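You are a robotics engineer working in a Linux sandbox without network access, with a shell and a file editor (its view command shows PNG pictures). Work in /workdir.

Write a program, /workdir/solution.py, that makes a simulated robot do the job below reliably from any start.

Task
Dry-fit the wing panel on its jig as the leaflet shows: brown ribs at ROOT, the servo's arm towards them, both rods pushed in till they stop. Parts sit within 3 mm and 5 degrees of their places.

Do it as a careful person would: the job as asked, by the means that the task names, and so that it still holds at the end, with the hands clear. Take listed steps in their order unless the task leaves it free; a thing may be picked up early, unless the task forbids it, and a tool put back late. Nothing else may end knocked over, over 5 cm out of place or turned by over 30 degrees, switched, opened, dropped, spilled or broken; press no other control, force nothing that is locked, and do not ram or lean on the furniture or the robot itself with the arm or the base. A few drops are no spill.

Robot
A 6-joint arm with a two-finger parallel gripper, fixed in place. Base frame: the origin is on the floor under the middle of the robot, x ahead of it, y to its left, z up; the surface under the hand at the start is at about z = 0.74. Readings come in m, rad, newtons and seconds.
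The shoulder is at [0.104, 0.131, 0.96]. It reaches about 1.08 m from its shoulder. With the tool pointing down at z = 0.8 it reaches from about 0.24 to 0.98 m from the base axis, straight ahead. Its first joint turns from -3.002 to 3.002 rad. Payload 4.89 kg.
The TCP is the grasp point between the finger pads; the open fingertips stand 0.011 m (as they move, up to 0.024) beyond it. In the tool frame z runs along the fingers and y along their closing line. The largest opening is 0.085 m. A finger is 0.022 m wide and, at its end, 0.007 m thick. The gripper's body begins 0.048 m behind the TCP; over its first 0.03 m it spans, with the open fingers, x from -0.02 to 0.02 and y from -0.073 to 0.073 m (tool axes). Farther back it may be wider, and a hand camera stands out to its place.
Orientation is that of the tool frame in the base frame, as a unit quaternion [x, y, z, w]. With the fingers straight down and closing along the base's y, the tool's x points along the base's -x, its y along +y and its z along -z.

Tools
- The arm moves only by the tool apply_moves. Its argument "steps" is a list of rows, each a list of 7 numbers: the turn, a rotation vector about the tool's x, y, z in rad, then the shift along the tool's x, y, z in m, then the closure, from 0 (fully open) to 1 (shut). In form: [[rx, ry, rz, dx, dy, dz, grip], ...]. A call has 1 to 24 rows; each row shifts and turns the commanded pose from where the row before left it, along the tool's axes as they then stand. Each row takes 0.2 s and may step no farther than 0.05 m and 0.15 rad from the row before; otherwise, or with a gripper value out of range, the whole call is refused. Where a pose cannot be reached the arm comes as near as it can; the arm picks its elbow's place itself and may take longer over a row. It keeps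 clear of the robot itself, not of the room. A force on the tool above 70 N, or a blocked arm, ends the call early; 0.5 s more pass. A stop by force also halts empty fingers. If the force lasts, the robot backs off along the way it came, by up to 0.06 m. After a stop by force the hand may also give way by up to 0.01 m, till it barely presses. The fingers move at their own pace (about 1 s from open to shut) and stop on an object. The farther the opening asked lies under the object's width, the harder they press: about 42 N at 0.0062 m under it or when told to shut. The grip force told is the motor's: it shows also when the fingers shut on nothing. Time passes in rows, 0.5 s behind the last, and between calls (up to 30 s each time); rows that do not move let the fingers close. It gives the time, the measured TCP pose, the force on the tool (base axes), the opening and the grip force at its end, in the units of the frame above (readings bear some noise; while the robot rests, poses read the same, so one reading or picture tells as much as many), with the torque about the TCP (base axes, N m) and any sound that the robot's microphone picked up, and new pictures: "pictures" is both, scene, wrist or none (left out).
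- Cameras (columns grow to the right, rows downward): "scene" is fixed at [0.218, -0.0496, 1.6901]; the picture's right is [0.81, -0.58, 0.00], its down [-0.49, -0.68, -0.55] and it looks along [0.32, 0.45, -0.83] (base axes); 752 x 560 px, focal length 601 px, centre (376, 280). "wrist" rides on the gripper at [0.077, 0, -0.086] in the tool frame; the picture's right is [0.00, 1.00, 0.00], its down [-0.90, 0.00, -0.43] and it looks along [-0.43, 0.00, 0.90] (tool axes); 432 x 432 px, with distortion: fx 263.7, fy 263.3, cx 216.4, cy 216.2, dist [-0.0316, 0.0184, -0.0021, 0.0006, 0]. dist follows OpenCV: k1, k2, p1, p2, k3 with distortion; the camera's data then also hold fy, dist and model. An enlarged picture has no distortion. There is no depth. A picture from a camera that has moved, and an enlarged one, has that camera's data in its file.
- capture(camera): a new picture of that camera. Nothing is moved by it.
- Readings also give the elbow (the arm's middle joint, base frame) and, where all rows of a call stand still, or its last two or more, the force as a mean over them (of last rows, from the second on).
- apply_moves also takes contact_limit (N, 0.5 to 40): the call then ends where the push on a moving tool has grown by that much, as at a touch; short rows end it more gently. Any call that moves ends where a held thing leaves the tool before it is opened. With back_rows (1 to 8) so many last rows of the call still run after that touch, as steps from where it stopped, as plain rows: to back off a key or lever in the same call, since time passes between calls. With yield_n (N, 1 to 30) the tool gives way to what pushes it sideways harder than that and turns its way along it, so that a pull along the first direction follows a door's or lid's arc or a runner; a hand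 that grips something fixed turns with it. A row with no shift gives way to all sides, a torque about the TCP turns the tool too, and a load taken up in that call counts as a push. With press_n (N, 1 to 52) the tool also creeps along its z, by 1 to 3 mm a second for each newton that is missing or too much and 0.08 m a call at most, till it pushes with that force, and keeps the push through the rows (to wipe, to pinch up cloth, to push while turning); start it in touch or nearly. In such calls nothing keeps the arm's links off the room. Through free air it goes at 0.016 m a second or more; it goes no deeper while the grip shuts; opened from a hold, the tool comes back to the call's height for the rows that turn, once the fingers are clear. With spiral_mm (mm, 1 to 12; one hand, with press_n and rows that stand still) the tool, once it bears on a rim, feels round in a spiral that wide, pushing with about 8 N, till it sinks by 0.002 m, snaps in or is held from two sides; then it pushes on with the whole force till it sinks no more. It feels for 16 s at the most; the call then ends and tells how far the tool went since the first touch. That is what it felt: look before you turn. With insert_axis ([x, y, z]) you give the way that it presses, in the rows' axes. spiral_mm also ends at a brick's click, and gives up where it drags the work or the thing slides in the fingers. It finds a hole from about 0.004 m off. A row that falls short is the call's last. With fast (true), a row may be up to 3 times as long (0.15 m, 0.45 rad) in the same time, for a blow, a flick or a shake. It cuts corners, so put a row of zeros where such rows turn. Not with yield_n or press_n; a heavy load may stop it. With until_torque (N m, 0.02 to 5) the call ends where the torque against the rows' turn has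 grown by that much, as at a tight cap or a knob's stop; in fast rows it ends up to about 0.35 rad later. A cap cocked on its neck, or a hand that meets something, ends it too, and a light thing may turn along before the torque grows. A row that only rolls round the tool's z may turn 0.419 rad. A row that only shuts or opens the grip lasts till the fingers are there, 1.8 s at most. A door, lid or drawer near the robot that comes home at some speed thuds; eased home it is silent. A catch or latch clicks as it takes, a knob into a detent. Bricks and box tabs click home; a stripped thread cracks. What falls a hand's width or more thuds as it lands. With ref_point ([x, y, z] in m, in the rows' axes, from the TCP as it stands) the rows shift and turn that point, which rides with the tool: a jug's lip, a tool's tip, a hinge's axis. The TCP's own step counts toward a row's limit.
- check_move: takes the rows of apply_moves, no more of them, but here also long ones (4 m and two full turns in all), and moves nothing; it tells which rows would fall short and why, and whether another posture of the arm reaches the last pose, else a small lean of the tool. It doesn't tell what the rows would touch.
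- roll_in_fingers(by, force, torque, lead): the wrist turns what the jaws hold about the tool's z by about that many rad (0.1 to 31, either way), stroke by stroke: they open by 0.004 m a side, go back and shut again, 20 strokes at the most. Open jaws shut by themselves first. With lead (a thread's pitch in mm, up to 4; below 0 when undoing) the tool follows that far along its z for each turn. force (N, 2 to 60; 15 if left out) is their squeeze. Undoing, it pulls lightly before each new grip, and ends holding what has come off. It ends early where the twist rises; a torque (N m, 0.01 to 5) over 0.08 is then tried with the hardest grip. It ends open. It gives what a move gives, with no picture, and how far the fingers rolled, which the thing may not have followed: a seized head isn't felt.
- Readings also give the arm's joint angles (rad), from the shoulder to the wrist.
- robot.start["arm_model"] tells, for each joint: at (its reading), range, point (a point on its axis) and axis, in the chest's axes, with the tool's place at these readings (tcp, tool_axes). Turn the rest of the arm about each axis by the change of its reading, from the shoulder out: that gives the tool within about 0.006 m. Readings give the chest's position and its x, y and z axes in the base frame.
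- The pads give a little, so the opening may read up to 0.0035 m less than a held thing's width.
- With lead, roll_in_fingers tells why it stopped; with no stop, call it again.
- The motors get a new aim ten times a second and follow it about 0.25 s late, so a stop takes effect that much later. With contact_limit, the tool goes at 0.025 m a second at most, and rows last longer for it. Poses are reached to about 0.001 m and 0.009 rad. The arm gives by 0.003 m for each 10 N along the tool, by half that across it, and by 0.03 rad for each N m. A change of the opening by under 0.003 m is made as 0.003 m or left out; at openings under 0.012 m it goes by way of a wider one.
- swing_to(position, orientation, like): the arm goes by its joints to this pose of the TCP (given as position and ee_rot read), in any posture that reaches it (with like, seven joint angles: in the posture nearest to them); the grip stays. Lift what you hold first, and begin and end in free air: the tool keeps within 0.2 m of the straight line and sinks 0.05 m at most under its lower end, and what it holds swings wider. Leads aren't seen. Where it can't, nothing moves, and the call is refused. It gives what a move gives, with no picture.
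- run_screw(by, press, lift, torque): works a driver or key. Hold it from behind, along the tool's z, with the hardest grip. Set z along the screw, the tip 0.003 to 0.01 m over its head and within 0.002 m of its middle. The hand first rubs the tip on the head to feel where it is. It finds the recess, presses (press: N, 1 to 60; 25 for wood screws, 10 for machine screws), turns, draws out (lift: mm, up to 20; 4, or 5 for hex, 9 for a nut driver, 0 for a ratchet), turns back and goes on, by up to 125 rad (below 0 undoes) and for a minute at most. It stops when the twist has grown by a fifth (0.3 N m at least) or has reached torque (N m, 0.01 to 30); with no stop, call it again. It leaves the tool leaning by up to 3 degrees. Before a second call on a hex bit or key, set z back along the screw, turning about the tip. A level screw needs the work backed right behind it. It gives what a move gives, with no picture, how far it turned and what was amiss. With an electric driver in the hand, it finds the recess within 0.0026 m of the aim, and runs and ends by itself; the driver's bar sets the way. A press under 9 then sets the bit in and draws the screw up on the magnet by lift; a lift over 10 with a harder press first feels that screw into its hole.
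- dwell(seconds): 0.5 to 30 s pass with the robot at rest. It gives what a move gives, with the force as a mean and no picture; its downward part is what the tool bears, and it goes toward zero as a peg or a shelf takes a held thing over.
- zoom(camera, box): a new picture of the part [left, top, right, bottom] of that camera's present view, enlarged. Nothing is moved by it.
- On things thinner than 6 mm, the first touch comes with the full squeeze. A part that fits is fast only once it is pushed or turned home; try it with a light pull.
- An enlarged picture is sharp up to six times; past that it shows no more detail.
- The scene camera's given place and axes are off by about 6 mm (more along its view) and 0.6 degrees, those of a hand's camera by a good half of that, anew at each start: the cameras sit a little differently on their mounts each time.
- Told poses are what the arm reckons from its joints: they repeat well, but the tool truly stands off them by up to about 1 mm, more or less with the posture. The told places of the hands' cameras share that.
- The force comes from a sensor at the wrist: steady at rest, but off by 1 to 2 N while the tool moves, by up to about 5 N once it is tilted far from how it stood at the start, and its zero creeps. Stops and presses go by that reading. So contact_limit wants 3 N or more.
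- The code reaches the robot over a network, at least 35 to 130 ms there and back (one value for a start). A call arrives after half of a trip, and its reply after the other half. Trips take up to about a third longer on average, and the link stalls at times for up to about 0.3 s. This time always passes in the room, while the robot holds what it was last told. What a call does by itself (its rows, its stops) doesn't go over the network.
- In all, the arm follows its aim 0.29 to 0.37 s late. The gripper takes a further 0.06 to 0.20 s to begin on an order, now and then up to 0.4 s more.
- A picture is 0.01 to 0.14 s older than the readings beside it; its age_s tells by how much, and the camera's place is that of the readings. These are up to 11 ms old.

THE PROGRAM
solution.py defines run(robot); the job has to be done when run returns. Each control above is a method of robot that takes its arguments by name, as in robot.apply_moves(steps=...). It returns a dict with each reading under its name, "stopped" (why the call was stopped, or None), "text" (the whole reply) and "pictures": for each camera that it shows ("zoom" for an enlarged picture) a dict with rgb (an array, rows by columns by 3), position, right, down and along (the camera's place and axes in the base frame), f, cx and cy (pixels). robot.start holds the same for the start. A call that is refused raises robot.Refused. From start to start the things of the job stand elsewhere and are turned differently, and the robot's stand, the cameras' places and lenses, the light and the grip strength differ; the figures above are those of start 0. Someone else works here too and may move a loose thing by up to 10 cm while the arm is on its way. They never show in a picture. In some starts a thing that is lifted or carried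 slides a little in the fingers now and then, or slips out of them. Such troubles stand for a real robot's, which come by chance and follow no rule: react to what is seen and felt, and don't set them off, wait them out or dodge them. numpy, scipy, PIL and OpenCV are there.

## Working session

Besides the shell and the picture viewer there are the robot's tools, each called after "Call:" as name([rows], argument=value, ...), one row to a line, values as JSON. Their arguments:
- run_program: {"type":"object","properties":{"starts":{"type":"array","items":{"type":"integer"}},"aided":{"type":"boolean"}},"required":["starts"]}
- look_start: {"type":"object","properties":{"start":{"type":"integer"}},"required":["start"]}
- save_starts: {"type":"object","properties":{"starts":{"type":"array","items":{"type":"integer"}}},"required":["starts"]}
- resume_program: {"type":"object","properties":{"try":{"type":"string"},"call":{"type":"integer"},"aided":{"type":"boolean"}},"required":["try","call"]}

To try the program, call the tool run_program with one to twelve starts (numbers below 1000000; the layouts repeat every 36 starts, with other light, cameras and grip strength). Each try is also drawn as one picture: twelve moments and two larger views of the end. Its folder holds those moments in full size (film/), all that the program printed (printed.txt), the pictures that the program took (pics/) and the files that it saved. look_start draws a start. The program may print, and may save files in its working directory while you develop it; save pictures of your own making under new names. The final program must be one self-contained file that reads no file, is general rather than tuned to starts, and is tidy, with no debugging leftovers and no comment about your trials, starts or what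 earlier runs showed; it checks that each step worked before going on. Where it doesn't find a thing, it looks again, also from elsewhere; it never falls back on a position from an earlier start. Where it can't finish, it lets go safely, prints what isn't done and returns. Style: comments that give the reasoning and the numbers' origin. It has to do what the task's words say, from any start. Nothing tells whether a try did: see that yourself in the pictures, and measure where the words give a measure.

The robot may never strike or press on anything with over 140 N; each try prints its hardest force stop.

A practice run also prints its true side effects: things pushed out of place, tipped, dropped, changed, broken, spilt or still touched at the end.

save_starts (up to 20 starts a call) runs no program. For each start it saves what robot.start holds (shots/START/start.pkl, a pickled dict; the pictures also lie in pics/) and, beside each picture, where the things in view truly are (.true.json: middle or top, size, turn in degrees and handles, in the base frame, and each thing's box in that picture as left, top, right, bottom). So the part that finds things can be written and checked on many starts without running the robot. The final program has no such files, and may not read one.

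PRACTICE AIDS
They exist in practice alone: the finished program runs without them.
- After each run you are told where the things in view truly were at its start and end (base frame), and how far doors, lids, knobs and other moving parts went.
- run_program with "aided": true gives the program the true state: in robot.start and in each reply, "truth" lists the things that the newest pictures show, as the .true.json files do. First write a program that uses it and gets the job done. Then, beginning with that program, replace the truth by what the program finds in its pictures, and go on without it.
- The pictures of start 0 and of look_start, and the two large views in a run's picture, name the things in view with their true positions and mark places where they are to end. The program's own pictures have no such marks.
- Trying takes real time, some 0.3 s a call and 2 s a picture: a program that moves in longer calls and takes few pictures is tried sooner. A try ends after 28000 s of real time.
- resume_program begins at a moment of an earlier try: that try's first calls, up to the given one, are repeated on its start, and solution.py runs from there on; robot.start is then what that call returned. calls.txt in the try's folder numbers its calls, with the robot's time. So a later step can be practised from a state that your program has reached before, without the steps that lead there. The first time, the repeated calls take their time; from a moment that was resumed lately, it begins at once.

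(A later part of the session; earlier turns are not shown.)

Call:
run_program(starts=[192,193,194,195,196,197,198,199,200,201,202,203], aided=false)

```text
start 192: the program ran to its end; ended at 1227 s after 807 calls; force stops 0; side effects: none; picture: runs/070_start192/film.png
truly, at the start (base frame, m): tip plate middle [0.569, 0.672, 0.766], turned -90.0 degrees; pale rib middle [0.569, 0.817, 0.762], turned -90.0 degrees; pale rib middle [0.569, 0.788, 0.762], turned -90.0 degrees; pale rib middle [0.569, 0.73, 0.762], turned -90.0 degrees; pale rib middle [0.569, 0.701, 0.762], turned -90.0 degrees; pale rib middle [0.569, 0.614, 0.762], turned -90.0 degrees; root rib middle [0.569, 0.759, 0.762], turned -90.0 degrees; root rib middle [0.569, 0.643, 0.762], turned -90.0 degrees; slotted spar middle [0.646, 0.176, 0.747], turned 1.0 degrees; slotted spar middle [0.654, 0.135, 0.759], turned -2.0 degrees; leading edge strip middle [0.644, 0.086, 0.76], turned 0.0 degrees; trailing edge strip middle [0.644, 0.055, 0.758], turned 0.0 degrees; top spar middle [0.673, -0.077, 0.743], turned 9.0 degrees; top spar middle [0.643, -0.007, 0.755], turned -5.0 degrees; wing joiner rod middle [0.717, 0.275, 0.764], turned -90.0 degrees; locating rod middle [0.751, 0.275, 0.763], turned -90.0 degrees
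truly, at the end (base frame, m): tip plate middle [0.575, 0.534, 0.776], turned -90.0 degrees; pale rib middle [0.575, 0.49, 0.772], turned -90.0 degrees; pale rib middle [0.575, 0.446, 0.772], turned -90.0 degrees; pale rib middle [0.575, 0.402, 0.772], turned -90.0 degrees; pale rib middle [0.575, 0.358, 0.772], turned -90.0 degrees; pale rib middle [0.575, 0.315, 0.772], turned -90.0 degrees; root rib middle [0.575, 0.271, 0.772], turned -89.0 degrees; root rib middle [0.575, 0.227, 0.772], turned -90.0 degrees; slotted spar middle [0.543, 0.381, 0.765], turned 90.0 degrees; slotted spar middle [0.603, 0.381, 0.765], turned 90.0 degrees; leading edge strip middle [0.498, 0.38, 0.766], turned -90.0 degrees; trailing edge strip middle [0.652, 0.381, 0.764], turned -90.0 degrees; top spar middle [0.602, 0.376, 0.777], turned -90.0 degrees; top spar middle [0.543, 0.376, 0.782], turned 90.0 degrees; wing joiner rod middle [0.557, 0.247, 0.77], turned -90.0 degrees; locating rod middle [0.62, 0.248, 0.767], turned 90.0 degrees
Trying again: the fingers shut on nothing at the top spar.
The wing panel is dry-fitted.

start 193: the program ran to its end; ended at 1181 s after 690 calls; force stops 0; side effects: none; picture: runs/070_start193/film.png
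truly, at the start (base frame, m): tip plate middle [0.569, 0.672, 0.766], turned -90.0 degrees; pale rib middle [0.569, 0.817, 0.762], turned -90.0 degrees; pale rib middle [0.569, 0.788, 0.762], turned -90.0 degrees; pale rib middle [0.569, 0.73, 0.762], turned -90.0 degrees; pale rib middle [0.569, 0.701, 0.762], turned -90.0 degrees; pale rib middle [0.569, 0.614, 0.762], turned -90.0 degrees; root rib middle [0.569, 0.759, 0.762], turned -90.0 degrees; root rib middle [0.569, 0.643, 0.762], turned -90.0 degrees; slotted spar middle [0.652, 0.161, 0.759], turned 1.0 degrees; slotted spar middle [0.637, 0.137, 0.759], turned 1.0 degrees; leading edge strip middle [0.644, 0.086, 0.76], turned 0.0 degrees; trailing edge strip middle [0.644, 0.055, 0.758], turned 0.0 degrees; top spar middle [0.644, 0.024, 0.755], turned 0.0 degrees; top spar middle [0.649, -0.04, 0.743], turned 177.0 degrees; wing joiner rod middle [0.717, 0.275, 0.764], turned -90.0 degrees; locating rod middle [0.751, 0.275, 0.763], turned -90.0 degrees
truly, at the end (base frame, m): tip plate middle [0.576, 0.534, 0.776], turned -90.0 degrees; pale rib middle [0.575, 0.491, 0.772], turned -90.0 degrees; pale rib middle [0.575, 0.446, 0.772], turned -90.0 degrees; pale rib middle [0.575, 0.402, 0.772], turned -90.0 degrees; pale rib middle [0.575, 0.358, 0.772], turned -90.0 degrees; pale rib middle [0.575, 0.315, 0.772], turned -90.0 degrees; root rib middle [0.575, 0.271, 0.772], turned -89.0 degrees; root rib middle [0.575, 0.227, 0.772], turned -90.0 degrees; slotted spar middle [0.543, 0.381, 0.765], turned 90.0 degrees; slotted spar middle [0.603, 0.381, 0.765], turned 90.0 degrees; leading edge strip middle [0.498, 0.38, 0.766], turned -90.0 degrees; trailing edge strip middle [0.652, 0.381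, 0.764], turned -90.0 degrees; top spar middle [0.542, 0.376, 0.782], turned -90.0 degrees; top spar middle [0.602, 0.375, 0.777], turned -90.0 degrees; wing joiner rod middle [0.556, 0.247, 0.77], turned -90.0 degrees; locating rod middle [0.62, 0.248, 0.767], turned 90.0 degrees
The wing panel is dry-fitted.

start 194: the program ran to its end; ended at 1276 s after 772 calls; force stops 0; side effects: none; picture: runs/070_start194/film.png
truly, at the start (base frame, m): tip plate middle [0.619, 0.671, 0.766], turned -90.0 degrees; pale rib middle [0.619, 0.816, 0.762], turned -90.0 degrees; pale rib middle [0.619, 0.787, 0.762], turned -90.0 degrees; pale rib middle [0.619, 0.729, 0.762], turned -90.0 degrees; pale rib middle [0.619, 0.7, 0.762], turned -90.0 degrees; pale rib middle [0.619, 0.613, 0.762], turned -90.0 degrees; root rib middle [0.619, 0.758, 0.762], turned -90.0 degrees; root rib middle [0.619, 0.642, 0.762], turned -90.0 degrees; slotted spar middle [0.694, 0.148, 0.759], turned 0.0 degrees; slotted spar middle [0.694, 0.117, 0.759], turned 0.0 degrees; leading edge strip middle [0.694, 0.086, 0.76], turned 0.0 degrees; trailing edge strip middle [0.694, 0.055, 0.758], turned 0.0 degrees; top spar middle [0.673, -0.07, 0.743], turned 170.0 degrees; top spar middle [0.694, 0.018, 0.755], turned -3.0 degrees; wing joiner rod middle [0.767, 0.275, 0.764], turned -90.0 degrees; locating rod middle [0.801, 0.275, 0.763], turned -90.0 degrees
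truly, at the end (base frame, m): tip plate middle [0.625, 0.534, 0.776], turned -90.0 degrees; pale rib middle [0.626, 0.49, 0.772], turned -90.0 degrees; pale rib middle [0.626, 0.446, 0.772], turned -90.0 degrees; pale rib middle [0.626, 0.402, 0.772], turned -90.0 degrees; pale rib middle [0.626, 0.358, 0.772], turned -90.0 degrees; pale rib middle [0.625, 0.314, 0.772], turned -90.0 degrees; root rib middle [0.625, 0.271, 0.772], turned -90.0 degrees; root rib middle [0.625, 0.226, 0.772], turned -90.0 degrees; slotted spar middle [0.593, 0.38, 0.765], turned 90.0 degrees; slotted spar middle [0.653, 0.38, 0.765], turned 90.0 degrees; leading edge strip middle [0.548, 0.38, 0.766], turned -90.0 degrees; trailing edge strip middle [0.702, 0.38, 0.764], turned -90.0 degrees; top spar middle [0.653, 0.375, 0.777], turned -90.0 degrees; top spar middle [0.593, 0.375, 0.782], turned 90.0 degrees; wing joiner rod middle [0.607, 0.247, 0.77], turned 90.0 degrees; locating rod middle [0.67, 0.248, 0.767], turned 90.0 degrees
Trying again: the pale rib is not between the fingers.
The wing panel is dry-fitted.

start 195: the program ran to its end; ended at 1229 s after 739 calls; force stops 0; side effects: none; picture: runs/070_start195/film.png
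truly, at the start (base frame, m): tip plate middle [0.569, 0.671, 0.766], turned -90.0 degrees; pale rib middle [0.569, 0.816, 0.762], turned -90.0 degrees; pale rib middle [0.569, 0.787, 0.762], turned -90.0 degrees; pale rib middle [0.569, 0.729, 0.762], turned -90.0 degrees; pale rib middle [0.569, 0.7, 0.762], turned -90.0 degrees; pale rib middle [0.569, 0.613, 0.762], turned -90.0 degrees; root rib middle [0.569, 0.758, 0.762], turned -90.0 degrees; root rib middle [0.569, 0.642, 0.762], turned -90.0 degrees; slotted spar middle [0.644, 0.148, 0.759], turned 0.0 degrees; slotted spar middle [0.644, 0.117, 0.759], turned 0.0 degrees; leading edge strip middle [0.644, 0.086, 0.76], turned 0.0 degrees; trailing edge strip middle [0.644, 0.055, 0.758], turned 0.0 degrees; top spar middle [0.644, 0.024, 0.755], turned 0.0 degrees; top spar middle [0.729, -0.041, 0.752], turned -163.0 degrees; wing joiner rod middle [0.717, 0.275, 0.764], turned -90.0 degrees; locating rod middle [0.751, 0.275, 0.763], turned -90.0 degrees
truly, at the end (base frame, m): tip plate middle [0.575, 0.534, 0.776], turned -90.0 degrees; pale rib middle [0.576, 0.49, 0.772], turned -90.0 degrees; pale rib middle [0.576, 0.446, 0.772], turned -90.0 degrees; pale rib middle [0.576, 0.402, 0.772], turned -90.0 degrees; pale rib middle [0.576, 0.358, 0.772], turned -90.0 degrees; pale rib middle [0.576, 0.315, 0.772], turned -90.0 degrees; root rib middle [0.576, 0.27, 0.772], turned -90.0 degrees; root rib middle [0.576, 0.226, 0.772], turned -90.0 degrees; slotted spar middle [0.543, 0.38, 0.765], turned 90.0 degrees; slotted spar middle [0.603, 0.38, 0.765], turned 90.0 degrees; leading edge strip middle [0.498, 0.38, 0.766], turned -90.0 degrees; trailing edge strip middle [0.653, 0.38,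 0.764], turned -90.0 degrees; top spar middle [0.543, 0.375, 0.782], turned -90.0 degrees; top spar middle [0.603, 0.375, 0.777], turned -90.0 degrees; wing joiner rod middle [0.558, 0.247, 0.77], turned 90.0 degrees; locating rod middle [0.621, 0.248, 0.767], turned 90.0 degrees
The wing panel is dry-fitted.

start 196: the program ran to its end; ended at 1212 s after 736 calls; force stops 0; side effects: none; picture: runs/070_start196/film.png
truly, at the start (base frame, m): tip plate middle [0.569, 0.571, 0.766], turned -90.0 degrees; pale rib middle [0.569, 0.716, 0.762], turned -90.0 degrees; pale rib middle [0.569, 0.687, 0.762], turned -90.0 degrees; pale rib middle [0.569, 0.629, 0.762], turned -90.0 degrees; pale rib middle [0.569, 0.6, 0.762], turned -90.0 degrees; pale rib middle [0.569, 0.513, 0.762], turned -90.0 degrees; root rib middle [0.569, 0.658, 0.762], turned -90.0 degrees; root rib middle [0.569, 0.542, 0.762], turned -90.0 degrees; slotted spar middle [0.593, 0.046, 0.755], turned 179.0 degrees; slotted spar middle [0.644, 0.017, 0.759], turned 0.0 degrees; leading edge strip middle [0.644, -0.014, 0.76], turned 0.0 degrees; trailing edge strip middle [0.652, -0.186, 0.746], turned 175.0 degrees; top spar middle [0.644, -0.076, 0.755], turned 0.0 degrees; top spar middle [0.76, -0.12, 0.755], turned -6.0 degrees; wing joiner rod middle [0.717, 0.175, 0.764], turned -90.0 degrees; locating rod middle [0.751, 0.175, 0.763], turned -90.0 degrees
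truly, at the end (base frame, m): tip plate middle [0.575, 0.434, 0.776], turned -90.0 degrees; pale rib middle [0.576, 0.39, 0.772], turned -90.0 degrees; pale rib middle [0.576, 0.346, 0.772], turned -90.0 degrees; pale rib middle [0.576, 0.302, 0.772], turned -90.0 degrees; pale rib middle [0.576, 0.258, 0.772], turned -90.0 degrees; pale rib middle [0.576, 0.215, 0.772], turned -90.0 degrees; root rib middle [0.576, 0.171, 0.772], turned -90.0 degrees; root rib middle [0.576, 0.126, 0.772], turned -90.0 degrees; slotted spar middle [0.543, 0.28, 0.765], turned -90.0 degrees; slotted spar middle [0.603, 0.28, 0.765], turned 90.0 degrees; leading edge strip middle [0.498, 0.28, 0.766], turned -90.0 degrees; trailing edge strip middle [0.652, 0.28, 0.764], turned -90.0 degrees; top spar middle [0.543, 0.276, 0.782], turned -90.0 degrees; top spar middle [0.603, 0.276, 0.777], turned 90.0 degrees; wing joiner rod middle [0.557, 0.147, 0.77], turned 90.0 degrees; locating rod middle [0.62, 0.148, 0.767], turned 90.0 degrees
The wing panel is dry-fitted.

start 197: the program ran to its end; ended at 1179 s after 742 calls; force stops 0; side effects: none; picture: runs/070_start197/film.png
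truly, at the start (base frame, m): tip plate middle [0.569, 0.621, 0.766], turned -90.0 degrees; pale rib middle [0.569, 0.766, 0.762], turned -90.0 degrees; pale rib middle [0.569, 0.737, 0.762], turned -90.0 degrees; pale rib middle [0.569, 0.679, 0.762], turned -90.0 degrees; pale rib middle [0.569, 0.65, 0.762], turned -90.0 degrees; pale rib middle [0.569, 0.563, 0.762], turned -90.0 degrees; root rib middle [0.569, 0.708, 0.762], turned -90.0 degrees; root rib middle [0.569, 0.592, 0.762], turned -90.0 degrees; slotted spar middle [0.62, 0.137, 0.742], turned 3.0 degrees; slotted spar middle [0.644, 0.067, 0.759], turned 0.0 degrees; leading edge strip middle [0.644, 0.036, 0.76], turned 0.0 degrees; trailing edge strip middle [0.644, 0.005, 0.758], turned 0.0 degrees; top spar middle [0.644, -0.026, 0.755], turned 0.0 degrees; top spar middle [0.644, -0.057, 0.755], turned 0.0 degrees; wing joiner rod middle [0.717, 0.225, 0.764], turned -90.0 degrees; locating rod middle [0.751, 0.225, 0.763], turned -90.0 degrees
truly, at the end (base frame, m): tip plate middle [0.576, 0.484, 0.776], turned -90.0 degrees; pale rib middle [0.576, 0.44, 0.772], turned -90.0 degrees; pale rib middle [0.576, 0.396, 0.772], turned -90.0 degrees; pale rib middle [0.576, 0.352, 0.772], turned -90.0 degrees; pale rib middle [0.575, 0.308, 0.772], turned -90.0 degrees; pale rib middle [0.575, 0.264, 0.772], turned -90.0 degrees; root rib middle [0.575, 0.221, 0.772], turned -90.0 degrees; root rib middle [0.575, 0.176, 0.772], turned -90.0 degrees; slotted spar middle [0.603, 0.33, 0.765], turned 90.0 degrees; slotted spar middle [0.543, 0.33, 0.765], turned 90.0 degrees; leading edge strip middle [0.498, 0.33, 0.766], turned -90.0 degrees; trailing edge strip middle [0.653, 0.33, 0.764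], turned -90.0 degrees; top spar middle [0.543, 0.326, 0.782], turned -90.0 degrees; top spar middle [0.603, 0.325, 0.777], turned -90.0 degrees; wing joiner rod middle [0.556, 0.197, 0.77], turned 90.0 degrees; locating rod middle [0.619, 0.198, 0.767], turned 90.0 degrees
The wing panel is dry-fitted.

start 198: the program ran to its end; ended at 1160 s after 714 calls; force stops 0; side effects: none; picture: runs/070_start198/film.png
truly, at the start (base frame, m): tip plate middle [0.619, 0.672, 0.766], turned -90.0 degrees; pale rib middle [0.619, 0.817, 0.762], turned -90.0 degrees; pale rib middle [0.619, 0.788, 0.762], turned -90.0 degrees; pale rib middle [0.619, 0.73, 0.762], turned -90.0 degrees; pale rib middle [0.619, 0.701, 0.762], turned -90.0 degrees; pale rib middle [0.619, 0.614, 0.762], turned -90.0 degrees; root rib middle [0.619, 0.759, 0.762], turned -90.0 degrees; root rib middle [0.619, 0.643, 0.762], turned -90.0 degrees; slotted spar middle [0.676, 0.167, 0.754], turned 4.0 degrees; slotted spar middle [0.694, 0.117, 0.759], turned 0.0 degrees; leading edge strip middle [0.694, 0.086, 0.76], turned 0.0 degrees; trailing edge strip middle [0.694, 0.055, 0.758], turned 0.0 degrees; top spar middle [0.694, 0.024, 0.755], turned 0.0 degrees; top spar middle [0.623, -0.054, 0.743], turned 15.0 degrees; wing joiner rod middle [0.767, 0.275, 0.764], turned -90.0 degrees; locating rod middle [0.801, 0.275, 0.763], turned -90.0 degrees
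truly, at the end (base frame, m): tip plate middle [0.625, 0.534, 0.776], turned -90.0 degrees; pale rib middle [0.625, 0.49, 0.772], turned -90.0 degrees; pale rib middle [0.626, 0.446, 0.772], turned -90.0 degrees; pale rib middle [0.626, 0.402, 0.772], turned -90.0 degrees; pale rib middle [0.626, 0.358, 0.772], turned -90.0 degrees; pale rib middle [0.626, 0.315, 0.772], turned -90.0 degrees; root rib middle [0.626, 0.27, 0.772], turned -90.0 degrees; root rib middle [0.626, 0.226, 0.772], turned -90.0 degrees; slotted spar middle [0.593, 0.38, 0.765], turned 90.0 degrees; slotted spar middle [0.653, 0.38, 0.765], turned 90.0 degrees; leading edge strip middle [0.548, 0.38, 0.766], turned -90.0 degrees; trailing edge strip middle [0.703, 0.38, 0.764], turned -90.0 degrees; top spar middle [0.593, 0.376, 0.782], turned 90.0 degrees; top spar middle [0.653, 0.375, 0.777], turned -90.0 degrees; wing joiner rod middle [0.608, 0.247, 0.77], turned 91.0 degrees; locating rod middle [0.671, 0.248, 0.767], turned 90.0 degrees
The wing panel is dry-fitted.

start 199: the program ran to its end; ended at 1092 s after 671 calls; force stops 0; side effects: none; picture: runs/070_start199/film.png
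truly, at the start (base frame, m): tip plate middle [0.569, 0.622, 0.766], turned -90.0 degrees; pale rib middle [0.569, 0.767, 0.762], turned -90.0 degrees; pale rib middle [0.569, 0.738, 0.762], turned -90.0 degrees; pale rib middle [0.569, 0.68, 0.762], turned -90.0 degrees; pale rib middle [0.569, 0.651, 0.762], turned -90.0 degrees; pale rib middle [0.569, 0.564, 0.762], turned -90.0 degrees; root rib middle [0.569, 0.709, 0.762], turned -90.0 degrees; root rib middle [0.569, 0.593, 0.762], turned -90.0 degrees; slotted spar middle [0.661, 0.12, 0.754], turned -3.0 degrees; slotted spar middle [0.644, 0.067, 0.759], turned 0.0 degrees; leading edge strip middle [0.715, -0.116, 0.748], turned 3.0 degrees; trailing edge strip middle [0.644, 0.005, 0.758], turned 0.0 degrees; top spar middle [0.644, -0.026, 0.755], turned 0.0 degrees; top spar middle [0.644, -0.057, 0.755], turned 0.0 degrees; wing joiner rod middle [0.717, 0.225, 0.764], turned -90.0 degrees; locating rod middle [0.751, 0.225, 0.763], turned -90.0 degrees
truly, at the end (base frame, m): tip plate middle [0.576, 0.484, 0.776], turned -90.0 degrees; pale rib middle [0.575, 0.44, 0.772], turned -90.0 degrees; pale rib middle [0.575, 0.396, 0.772], turned -90.0 degrees; pale rib middle [0.575, 0.352, 0.772], turned -90.0 degrees; pale rib middle [0.576, 0.308, 0.772], turned -90.0 degrees; pale rib middle [0.575, 0.265, 0.772], turned -90.0 degrees; root rib middle [0.575, 0.221, 0.772], turned -90.0 degrees; root rib middle [0.575, 0.177, 0.772], turned -90.0 degrees; slotted spar middle [0.543, 0.331, 0.765], turned 90.0 degrees; slotted spar middle [0.603, 0.331, 0.765], turned 90.0 degrees; leading edge strip middle [0.498, 0.331, 0.766], turned -90.0 degrees; trailing edge strip middle [0.652, 0.331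, 0.764], turned -90.0 degrees; top spar middle [0.543, 0.326, 0.782], turned -90.0 degrees; top spar middle [0.603, 0.325, 0.777], turned -90.0 degrees; wing joiner rod middle [0.557, 0.197, 0.77], turned 90.0 degrees; locating rod middle [0.62, 0.198, 0.767], turned 90.0 degrees
The wing panel is dry-fitted.

start 200: the program ran to its end; ended at 1130 s after 709 calls; force stops 0; side effects: none; picture: runs/070_start200/film.png
truly, at the start (base frame, m): tip plate middle [0.569, 0.671, 0.766], turned -90.0 degrees; pale rib middle [0.569, 0.816, 0.762], turned -90.0 degrees; pale rib middle [0.569, 0.787, 0.762], turned -90.0 degrees; pale rib middle [0.569, 0.729, 0.762], turned -90.0 degrees; pale rib middle [0.569, 0.7, 0.762], turned -90.0 degrees; pale rib middle [0.569, 0.613, 0.762], turned -90.0 degrees; root rib middle [0.569, 0.758, 0.762], turned -90.0 degrees; root rib middle [0.569, 0.642, 0.762], turned -90.0 degrees; slotted spar middle [0.637, 0.177, 0.747], turned 1.0 degrees; slotted spar middle [0.63, 0.131, 0.759], turned -2.0 degrees; leading edge strip middle [0.644, 0.086, 0.76], turned 0.0 degrees; trailing edge strip middle [0.644, 0.055, 0.758], turned 0.0 degrees; top spar middle [0.644, 0.024, 0.755], turned 0.0 degrees; top spar middle [0.723, -0.064, 0.743], turned -179.0 degrees; wing joiner rod middle [0.717, 0.275, 0.764], turned -90.0 degrees; locating rod middle [0.751, 0.275, 0.763], turned -90.0 degrees
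truly, at the end (base frame, m): tip plate middle [0.576, 0.534, 0.776], turned -90.0 degrees; pale rib middle [0.576, 0.49, 0.772], turned -90.0 degrees; pale rib middle [0.576, 0.446, 0.772], turned -90.0 degrees; pale rib middle [0.576, 0.402, 0.772], turned -90.0 degrees; pale rib middle [0.576, 0.358, 0.772], turned -90.0 degrees; pale rib middle [0.575, 0.315, 0.772], turned -90.0 degrees; root rib middle [0.575, 0.27, 0.772], turned -89.0 degrees; root rib middle [0.575, 0.226, 0.772], turned -90.0 degrees; slotted spar middle [0.543, 0.38, 0.765], turned 90.0 degrees; slotted spar middle [0.603, 0.38, 0.765], turned 90.0 degrees; leading edge strip middle [0.498, 0.38, 0.766], turned -90.0 degrees; trailing edge strip middle [0.653, 0.38, 0.764], turned -90.0 degrees; top spar middle [0.543, 0.376, 0.782], turned -90.0 degrees; top spar middle [0.603, 0.376, 0.777], turned 90.0 degrees; wing joiner rod middle [0.556, 0.247, 0.77], turned -90.0 degrees; locating rod middle [0.62, 0.248, 0.767], turned 90.0 degrees
The wing panel is dry-fitted.

start 201: the program ran to its end; ended at 1179 s after 725 calls; force stops 0; side effects: none; picture: runs/070_start201/film.png
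truly, at the start (base frame, m): tip plate middle [0.569, 0.571, 0.766], turned -90.0 degrees; pale rib middle [0.569, 0.716, 0.762], turned -90.0 degrees; pale rib middle [0.569, 0.687, 0.762], turned -90.0 degrees; pale rib middle [0.569, 0.629, 0.762], turned -90.0 degrees; pale rib middle [0.569, 0.6, 0.762], turned -90.0 degrees; pale rib middle [0.569, 0.513, 0.762], turned -90.0 degrees; root rib middle [0.569, 0.658, 0.762], turned -90.0 degrees; root rib middle [0.569, 0.542, 0.762], turned -90.0 degrees; slotted spar middle [0.631, 0.038, 0.759], turned 4.0 degrees; slotted spar middle [0.71, -0.127, 0.756], turned 180.0 degrees; leading edge strip middle [0.644, -0.014, 0.76], turned 0.0 degrees; trailing edge strip middle [0.644, -0.045, 0.758], turned 0.0 degrees; top spar middle [0.58, -0.169, 0.743], turned -177.0 degrees; top spar middle [0.644, -0.091, 0.755], turned 2.0 degrees; wing joiner rod middle [0.717, 0.175, 0.764], turned -90.0 degrees; locating rod middle [0.751, 0.175, 0.763], turned -90.0 degrees
truly, at the end (base frame, m): tip plate middle [0.576, 0.434, 0.776], turned -90.0 degrees; pale rib middle [0.576, 0.39, 0.772], turned -90.0 degrees; pale rib middle [0.576, 0.346, 0.772], turned -90.0 degrees; pale rib middle [0.576, 0.302, 0.772], turned -90.0 degrees; pale rib middle [0.576, 0.258, 0.772], turned -90.0 degrees; pale rib middle [0.576, 0.215, 0.772], turned -90.0 degrees; root rib middle [0.576, 0.17, 0.772], turned -90.0 degrees; root rib middle [0.576, 0.126, 0.772], turned -90.0 degrees; slotted spar middle [0.543, 0.28, 0.765], turned 90.0 degrees; slotted spar middle [0.603, 0.28, 0.765], turned -90.0 degrees; leading edge strip middle [0.498, 0.28, 0.766], turned -90.0 degrees; trailing edge strip middle [0.653, 0.28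, 0.764], turned -90.0 degrees; top spar middle [0.603, 0.275, 0.777], turned -90.0 degrees; top spar middle [0.543, 0.274, 0.782], turned -90.0 degrees; wing joiner rod middle [0.557, 0.147, 0.77], turned 90.0 degrees; locating rod middle [0.62, 0.148, 0.767], turned 90.0 degrees
Trying again: the top spar is no longer where it was.
The wing panel is dry-fitted.

start 202: the program ran to its end; ended at 1386 s after 825 calls; force stops 0; side effects: none; picture: runs/070_start202/film.png
truly, at the start (base frame, m): tip plate middle [0.069, 0.806, 0.766], turned -45.0 degrees; pale rib middle [-0.034, 0.909, 0.762], turned -45.0 degrees; pale rib middle [-0.013, 0.888, 0.762], turned -45.0 degrees; pale rib middle [0.028, 0.847, 0.762], turned -45.0 degrees; pale rib middle [0.048, 0.827, 0.762], turned -45.0 degrees; pale rib middle [0.11, 0.765, 0.762], turned -45.0 degrees; root rib middle [0.007, 0.868, 0.762], turned -45.0 degrees; root rib middle [0.089, 0.786, 0.762], turned -45.0 degrees; slotted spar middle [0.48, 0.493, 0.759], turned 45.0 degrees; slotted spar middle [0.514, 0.467, 0.759], turned 45.0 degrees; leading edge strip middle [0.536, 0.445, 0.76], turned 45.0 degrees; trailing edge strip middle [0.558, 0.424, 0.758], turned 45.0 degrees; top spar middle [0.535, 0.241, 0.743], turned -135.0 degrees; top spar middle [0.624, 0.359, 0.743], turned 45.0 degrees; wing joiner rod middle [0.454, 0.631, 0.764], turned -45.0 degrees; locating rod middle [0.478, 0.655, 0.763], turned -45.0 degrees
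truly, at the end (base frame, m): tip plate middle [0.17, 0.714, 0.776], turned -45.0 degrees; pale rib middle [0.202, 0.683, 0.772], turned -45.0 degrees; pale rib middle [0.233, 0.652, 0.772], turned -45.0 degrees; pale rib middle [0.264, 0.621, 0.772], turned -45.0 degrees; pale rib middle [0.295, 0.59, 0.772], turned -45.0 degrees; pale rib middle [0.326, 0.559, 0.772], turned -45.0 degrees; root rib middle [0.357, 0.528, 0.772], turned -45.0 degrees; root rib middle [0.389, 0.497, 0.772], turned -45.0 degrees; slotted spar middle [0.256, 0.582, 0.765], turned 135.0 degrees; slotted spar middle [0.299, 0.625, 0.765], turned 135.0 degrees; leading edge strip middle [0.225, 0.55, 0.766], turned -45.0 degrees; trailing edge strip middle [0.334, 0.66, 0.764], turned -45.0 degrees; top spar middle [0.26, 0.579, 0.782], turned -45.0 degrees; top spar middle [0.303, 0.621, 0.777], turned -45.0 degrees; wing joiner rod middle [0.361, 0.498, 0.77], turned 135.0 degrees; locating rod middle [0.405, 0.543, 0.767], turned 135.0 degrees
Trying again: the pale rib is not between the fingers.
The wing panel is dry-fitted.

start 203: the program ran to its end; ended at 1120 s after 736 calls; force stops 0; side effects: none; picture: runs/070_start203/film.png
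truly, at the start (base frame, m): tip plate middle [0.569, 0.571, 0.766], turned -90.0 degrees; pale rib middle [0.569, 0.716, 0.762], turned -90.0 degrees; pale rib middle [0.569, 0.687, 0.762], turned -90.0 degrees; pale rib middle [0.569, 0.629, 0.762], turned -90.0 degrees; pale rib middle [0.569, 0.6, 0.762], turned -90.0 degrees; pale rib middle [0.569, 0.513, 0.762], turned -90.0 degrees; root rib middle [0.569, 0.658, 0.762], turned -90.0 degrees; root rib middle [0.569, 0.542, 0.762], turned -90.0 degrees; slotted spar middle [0.716, 0.039, 0.756], turned -2.0 degrees; slotted spar middle [0.677, -0.143, 0.747], turned -1.0 degrees; leading edge strip middle [0.644, -0.014, 0.76], turned 0.0 degrees; trailing edge strip middle [0.644, -0.045, 0.758], turned 0.0 degrees; top spar middle [0.644, -0.076, 0.755], turned 0.0 degrees; top spar middle [0.644, -0.107, 0.755], turned 0.0 degrees; wing joiner rod middle [0.717, 0.175, 0.764], turned -90.0 degrees; locating rod middle [0.751, 0.175, 0.763], turned -90.0 degrees
truly, at the end (base frame, m): tip plate middle [0.576, 0.434, 0.776], turned -90.0 degrees; pale rib middle [0.575, 0.39, 0.772], turned -90.0 degrees; pale rib middle [0.575, 0.346, 0.772], turned -90.0 degrees; pale rib middle [0.575, 0.302, 0.772], turned -90.0 degrees; pale rib middle [0.575, 0.258, 0.772], turned -90.0 degrees; pale rib middle [0.575, 0.214, 0.772], turned -90.0 degrees; root rib middle [0.575, 0.171, 0.772], turned -90.0 degrees; root rib middle [0.575, 0.126, 0.772], turned -90.0 degrees; slotted spar middle [0.543, 0.28, 0.765], turned 90.0 degrees; slotted spar middle [0.603, 0.28, 0.765], turned 90.0 degrees; leading edge strip middle [0.498, 0.28, 0.766], turned -90.0 degrees; trailing edge strip middle [0.653, 0.28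, 0.764], turned -90.0 degrees; top spar middle [0.543, 0.276, 0.782], turned -90.0 degrees; top spar middle [0.602, 0.276, 0.777], turned -90.0 degrees; wing joiner rod middle [0.556, 0.147, 0.77], turned 90.0 degrees; locating rod middle [0.619, 0.148, 0.767], turned 90.0 degrees
The wing panel is dry-fitted.
```

```bash
cd /workdir; md5sum solution.py; r=runs/070_start; python3 dev/servo_ends.py /tmp/servos.png ${r}192,575,380 ${r}193,575,380 ${r}194,625,380 ${r}195,575,380 ${r}196,575,280 ${r}197,575,330 ${r}198,625,380 ${r}199,575,330 ${r}200,575,380 ${r}201,575,280 ${r}202,279,605,45 ${r}203,575,280; cat dev/servo_ends.py; wc solution.py
```

```text
ec0ec0a926093ca56ce8a331a7a950e3  solution.py
"""Montage of the last close look at the servo. usage: servo_ends.py out.png run dirs (jig from 'jigs' dict)"""
import sys,glob,json,numpy as np
from PIL import Image, ImageDraw
def tiles(d,J,yaw=0):
    R=np.array([[np.cos(yaw),-np.sin(yaw),0],[np.sin(yaw),np.cos(yaw),0],[0,0,1]])
    P=np.array([*J,0.790]); P=P+R@[-0.002,0,0]
    fs=sorted(glob.glob(d+'/pics/*zoom.png'),key=lambda f:int(f.split('/')[-1].split('_')[0]))[::-1]
    out=[]
    for f in fs[:60]:
        c=json.load(open(f[:-4]+'.json'))
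        def pr(p):
            v=p-c['position']; return np.array([c['cx'],c['cy']])+c['f']*np.array([v@c['right'],v@c['down']])/(v@c['along'])
        im=Image.open(f).convert('RGB'); u=pr(P)
        if c['f']>900 and np.abs(u-np.array(im.size)/2).max()<0.2*im.size[0]:
            im=im.point(lambda v:int(255*(v/255)**.75))
            dr=ImageDraw.Draw(im); a=pr(P+R@[0,-0.022,0]); b=pr(P+R@[0,-0.032,0]); dr.line([*a,*b],fill='lime',width=3); dr.text(tuple(b),'ROOT',fill='lime'); dr.text((4,4),d[-8:],fill='white')
            out.append(im.resize((300,300)))
        if len(out)==1: break
    return out
if __name__=='__main__':
    ims=[]
    for a in sys.argv[2:]:
        d,x,y,*w=a.split(','); ims+=tiles(d,(float(x)/1000,float(y)/1000),np.radians(float(w[0])) if w else 0)
    M=Image.new('RGB',(1200,300*((len(ims)+3)//4)))
    for i,c in enumerate(ims): M.paste(c,(300*(i%4),300*(i//4)))
    M.save(sys.argv[1])
  2415  15609 123787 solution.py
```

View /tmp/servos.png

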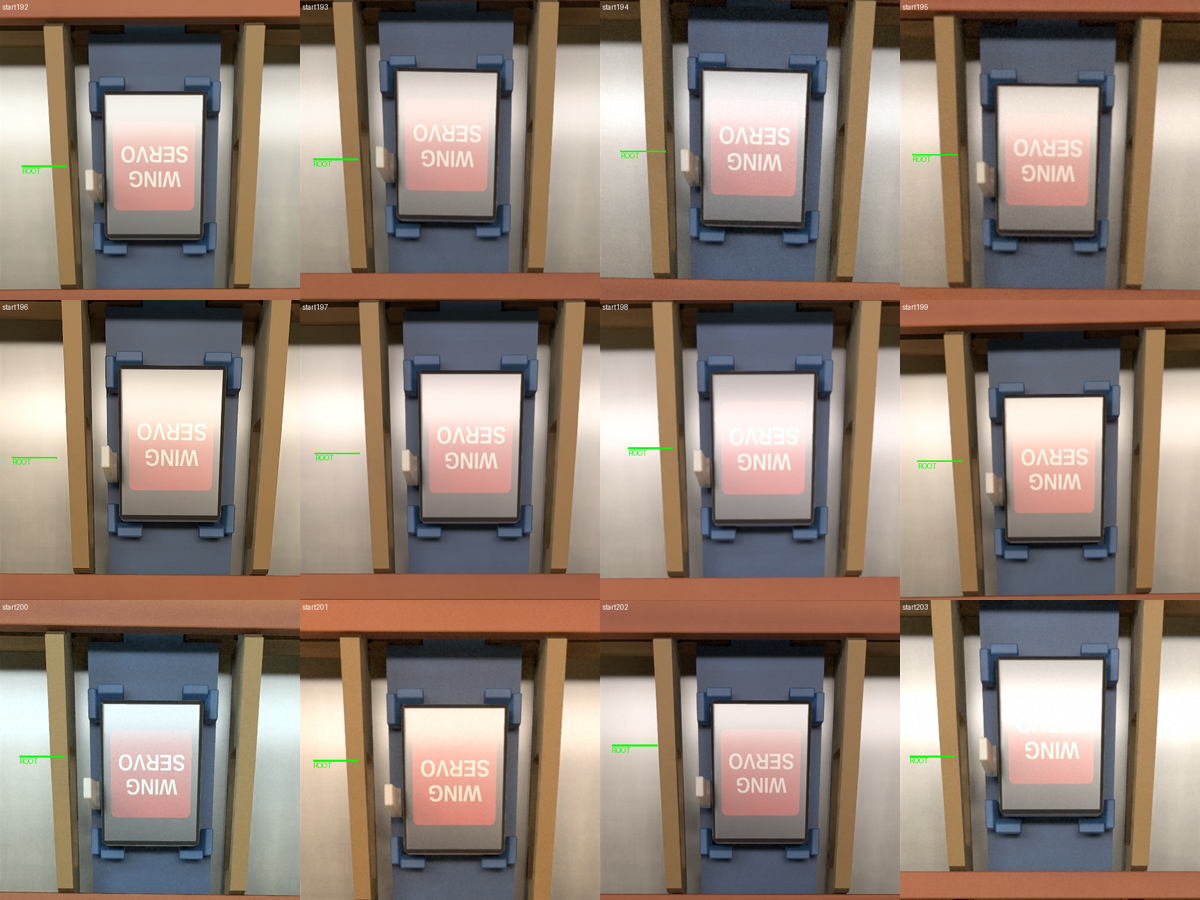

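```bash
cd /workdir; python3 -c "import ast;ast.parse(open('solution.py').read());print('parses')"; grep -n -i -E "truth|open\(|imwrite|\.save\(|pickle|json|debug|trial|earlier run|start [0-9]|TODO|sleep" solution.py | head -20; echo ---; grep -n "^import\|^from" solution.py; echo ---; for s in 192 193 194 195 196 197 198 199 200 201 202 203; do echo "== $s"; cat runs/070_start$s/printed.txt | head -30; done
```

```text
parses
2228:        # The fingers are 22 mm wide, and start 8 mm behind the tail. Behind a top spar they
---
12:import collections
13:import contextlib
14:import functools
15:import itertools
16:from dataclasses import dataclass, field
18:import cv2
19:import numpy as np
20:from scipy.spatial.transform import Rotation
---
== 192
Trying again: the fingers shut on nothing at the top spar.
The wing panel is dry-fitted.
== 193
The wing panel is dry-fitted.
== 194
Trying again: the pale rib is not between the fingers.
The wing panel is dry-fitted.
== 195
The wing panel is dry-fitted.
== 196
The wing panel is dry-fitted.
== 197
The wing panel is dry-fitted.
== 198
The wing panel is dry-fitted.
== 199
The wing panel is dry-fitted.
== 200
The wing panel is dry-fitted.
== 201
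Trying again: the top spar is no longer where it was.
The wing panel is dry-fitted.
== 202
Trying again: the pale rib is not between the fingers.
The wing panel is dry-fitted.
== 203
The wing panel is dry-fitted.
```

```bash
cd /workdir; sed -n 1,70p solution.py; echo ...; tail -90 solution.py
```

```text
"""Dry-fit the wing panel on its jig, in the order of the leaflet.

The leaflet's order is: slotted spars, edge strips, servo tray, servo, brown ribs, pale ribs, tip
plate, top spars, rods. There is no depth camera, so everything is measured by fitting solid models
to the edges in the wrist camera's pictures. The jig's printed lines give its pose and calibrate
that camera. After a survey of the bench, each part is looked at closely, laid ready if need be,
taken, measured in the fingers, lined up and lowered by feel. It counts as fitted only once a new
look shows it in its place; a part that was moved or has slipped is looked for and taken again.

Lengths are in mm and poses are 4 x 4 matrices; metres appear only at the robot's controls.
"""
import collections
import contextlib
import functools
import itertools
from dataclasses import dataclass, field

import cv2
import numpy as np
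from scipy.spatial.transform import Rotation


class Trouble(Exception):
    """The job can't go on; the message says what was seen or felt."""


class Lost(Trouble):
    """A part is nowhere to be seen."""


class Mishap(Trouble):
    """A step did not work out, but is worth another try."""


# ---------------------------------------------------------------------------------------------
# Poses
# ---------------------------------------------------------------------------------------------

def frame(axes=np.eye(3), origin=(0, 0, 0)):
    pose = np.eye(4)
    pose[:3, :3], pose[:3, 3] = axes, origin
    return pose


def shift(x=0.0, y=0.0, z=0.0):
    return frame(origin=(x, y, z))


def turn(axis, degrees):
    return frame(Rotation.from_euler(axis, degrees, degrees=True).as_matrix())


def inverse(pose):
    return frame(pose[:3, :3].T, -pose[:3, :3].T @ pose[:3, 3])


def carry(pose, points):
    """The points, given in the pose's own axes, in the axes that the pose is given in."""
    return np.asarray(points, float) @ pose[:3, :3].T + pose[:3, 3]


def to_vector(pose):
    """A pose as six numbers: its shift (mm) and its rotation vector (rad)."""
    return np.r_[pose[:3, 3], Rotation.from_matrix(pose[:3, :3]).as_rotvec()]


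def from_vector(vector):
    return frame(Rotation.from_rotvec(vector[3:]).as_matrix(), vector[:3])


...
        hand.move(shift(z=max(self.bench.table + 110 - hand.aim[2, 3], 0)) @ hand.aim, stride=15)

    def audit(self):
        """Looks again at the fitted parts, and for missing ones. Parts that a later part crosses
        are held by it."""
        bench = self.bench
        fitted = [part for _, place in self.steps for part in bench.parts if part.place is place]
        outlines = [carry(part.place, part.kind.solid.extremes)[:, :2] for part in fitted]
        for k, (part, outline) in enumerate(zip(fitted, outlines)):
            low, high = outline.min(0) + 2, outline.max(0) - 2
            if not any((later.min(0) < high).all() and (later.max(0) > low).all()
                       for later in outlines[k + 1:]):
                if not (bench.confirm(part) and self.seated(part, part.place)):
                    part.place = None
        for kind in self.missed:
            if sum(part.kind is kind for part in bench.parts) < len(kind.places):
                with contextlib.suppress(Lost):
                    bench.find(kind)
        self.in_doubt = False

    def left_to_do(self):
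        """The kinds and places that are still to be fitted, in the leaflet's order."""
        return [(kind, place) for kind, place in self.steps
                if not any(part.place is place for part in self.bench.parts)]

    def work_on(self, kind, place):
        """Looks at a part, and either finds it in its place or takes the next step with it."""
        bench = self.bench
        try:
            part = self.last = self.fetch(kind)
        except Lost:
            if kind in self.missed:
                raise
            # It may lie under a fitted part that it has upset in its fall.
            self.audit()
            self.missed.add(kind)
            self.in_doubt = True
            return
        if self.seated(part, place):
            part.place = place
            return
        part.let_in = False
        # A mishap may have upset what was fitted before. That shows once the jig is clear.
        clear = bench.off_jig(part, 30)
        if clear and self.in_doubt:
            self.audit()
        elif not (clear and self.lay_aside(part, lambda other: not bench.off_jig(other, 0))):
            self.advance(part, place)

    def assemble(self):
        """Fits part after part until a last look finds nothing amiss."""
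        tries = collections.Counter()
        while self.left_to_do() or self.in_doubt:
            kind, place = (self.left_to_do() or self.steps)[0]
            tries[id(place)] += 1
            # Finding, righting and fitting a part that has fallen takes up to ten steps.
            if tries[id(place)] > 30:
                raise Trouble(f"the {kind.name} could not be fitted")
            try:
                if self.left_to_do():
                    self.work_on(kind, place)
                    self.in_doubt |= not self.left_to_do()
                else:
                    self.audit()
            except Mishap as mishap:
                if str(mishap) not in self.mishaps:
                    print(f"Trying again: {mishap}.")
                self.mishaps.add(str(mishap))
                self.free_hand()

    def withdraw(self):
        """Leaves the hand open and well over everything."""
        hand = self.hand
        if self.bench.clutter:
            self.free_hand()
            self.bench.hover(self.bench.jig @ shift(-60, 0, 250) @ DOWN)
        hand.open_to(FULL_GAP)


def run(robot):
    job = Job(robot)
    try:
        job.bench.find_jig()
        job.bench.survey([kind for kind, _ in job.steps])
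        job.assemble()
        print("The wing panel is dry-fitted.")
    except (Trouble, robot.Refused) as trouble:
        left = ", ".join(kind.name for kind, _ in job.left_to_do())
        print(f"Stopped: {trouble}. Not fitted: {left}.")
    job.withdraw()
```

```bash
cd /workdir/runs/070_start192; ls; wc -l calls.txt; head -5 calls.txt; ls pics | wc -l; ls film; grep -n "shut on nothing" -B25 -A8 ../../solution.py | head -90
```

```text
calls.txt
film
film.png
pics
printed.txt
solution.py
807 calls.txt
1 0.3 s capture
2 0.3 s capture
3 3.9 s apply_moves
4 3.9 s capture
5 7.5 s apply_moves
712
00_0s.png
01_23s.png
02_89s.png
03_131s.png
04_187s.png
05_294s.png
06_421s.png
07_644s.png
08_753s.png
09_883s.png
10_1090s.png
11_1227s.png
1823-        hand.open_to(grip.opening)
1824-        # A last look from just above, in case someone has moved it meanwhile.
1825-        bench.go(shift(z=45) @ part.squared @ grip.approach, bench.table + 110)
1826-        match = best_match(kind, [part.pose], [hand.picture()], (0.5, 0.7, 0.4, 1, 0.2, 0.3),
1827-                           bench.around(part))
1828-        if match.edges < 0.4 * part.edges and match.colour < 0.6 * part.colour:
1829-            raise self.snag(part, part.squared @ grip.approach,
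1830-                            f"the {kind.name} is no longer where it was")
1831-        part.pose = match.pose
1832-        pose = part.squared @ grip.approach
1833-        over = part.corners[:, 2].max() + 10 + fingertip(grip.opening) - pose[2, 3]
1834-        # The force reading is off by 2 N on the move, so 4 N is the lightest touch that tells.
1835-        stop = (hand.move(shift(z=min(over, 45)) @ pose, stride=5, contact_limit=5)
1836-                or hand.move(pose, stride=1.5, contact_limit=4))
1837-        if stop and hand.pose[2, 3] > pose[2, 3] + 1.5:
1838-            raise self.snag(part, pose, f"the fingers met something on the way to the {kind.name}")
1839-        if hand.force[2] > 3:
1840-            hand.move(shift(z=1) @ hand.aim)
1841-        picture = hand.picture()
1842-        hand.open_to(0)
1843-        # The pads centre the part and square it up; its length, height and slope stay as they were.
1844-        off = to_vector(inverse(pose) @ picture.hand)
1845-        if hand.gap < SHUT:
1846-            hand.open_to(grip.opening)
1847-            part.snags += 1             # this counts twice
1848:            raise self.snag(part, pose, f"the fingers shut on nothing at the {kind.name}")
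1849-        self.part, self.grip = part, grip
1850-        self.held = inverse(grip.tool @ from_vector(off * (1, 0, 1, 0, 1, 0)))
1851-        as_planned, grip.width = abs(hand.gap - grip.width) < 3, hand.gap
1852-        if hand.move(shift(z=20) @ hand.aim, stride=3, contact_limit=10):
1853-            self.check_hold()
1854-            self.let_go()
1855-            raise self.snag(part, pose, f"the {kind.name} is stuck")
1856-        part.snags, part.bumps = 0, []
```

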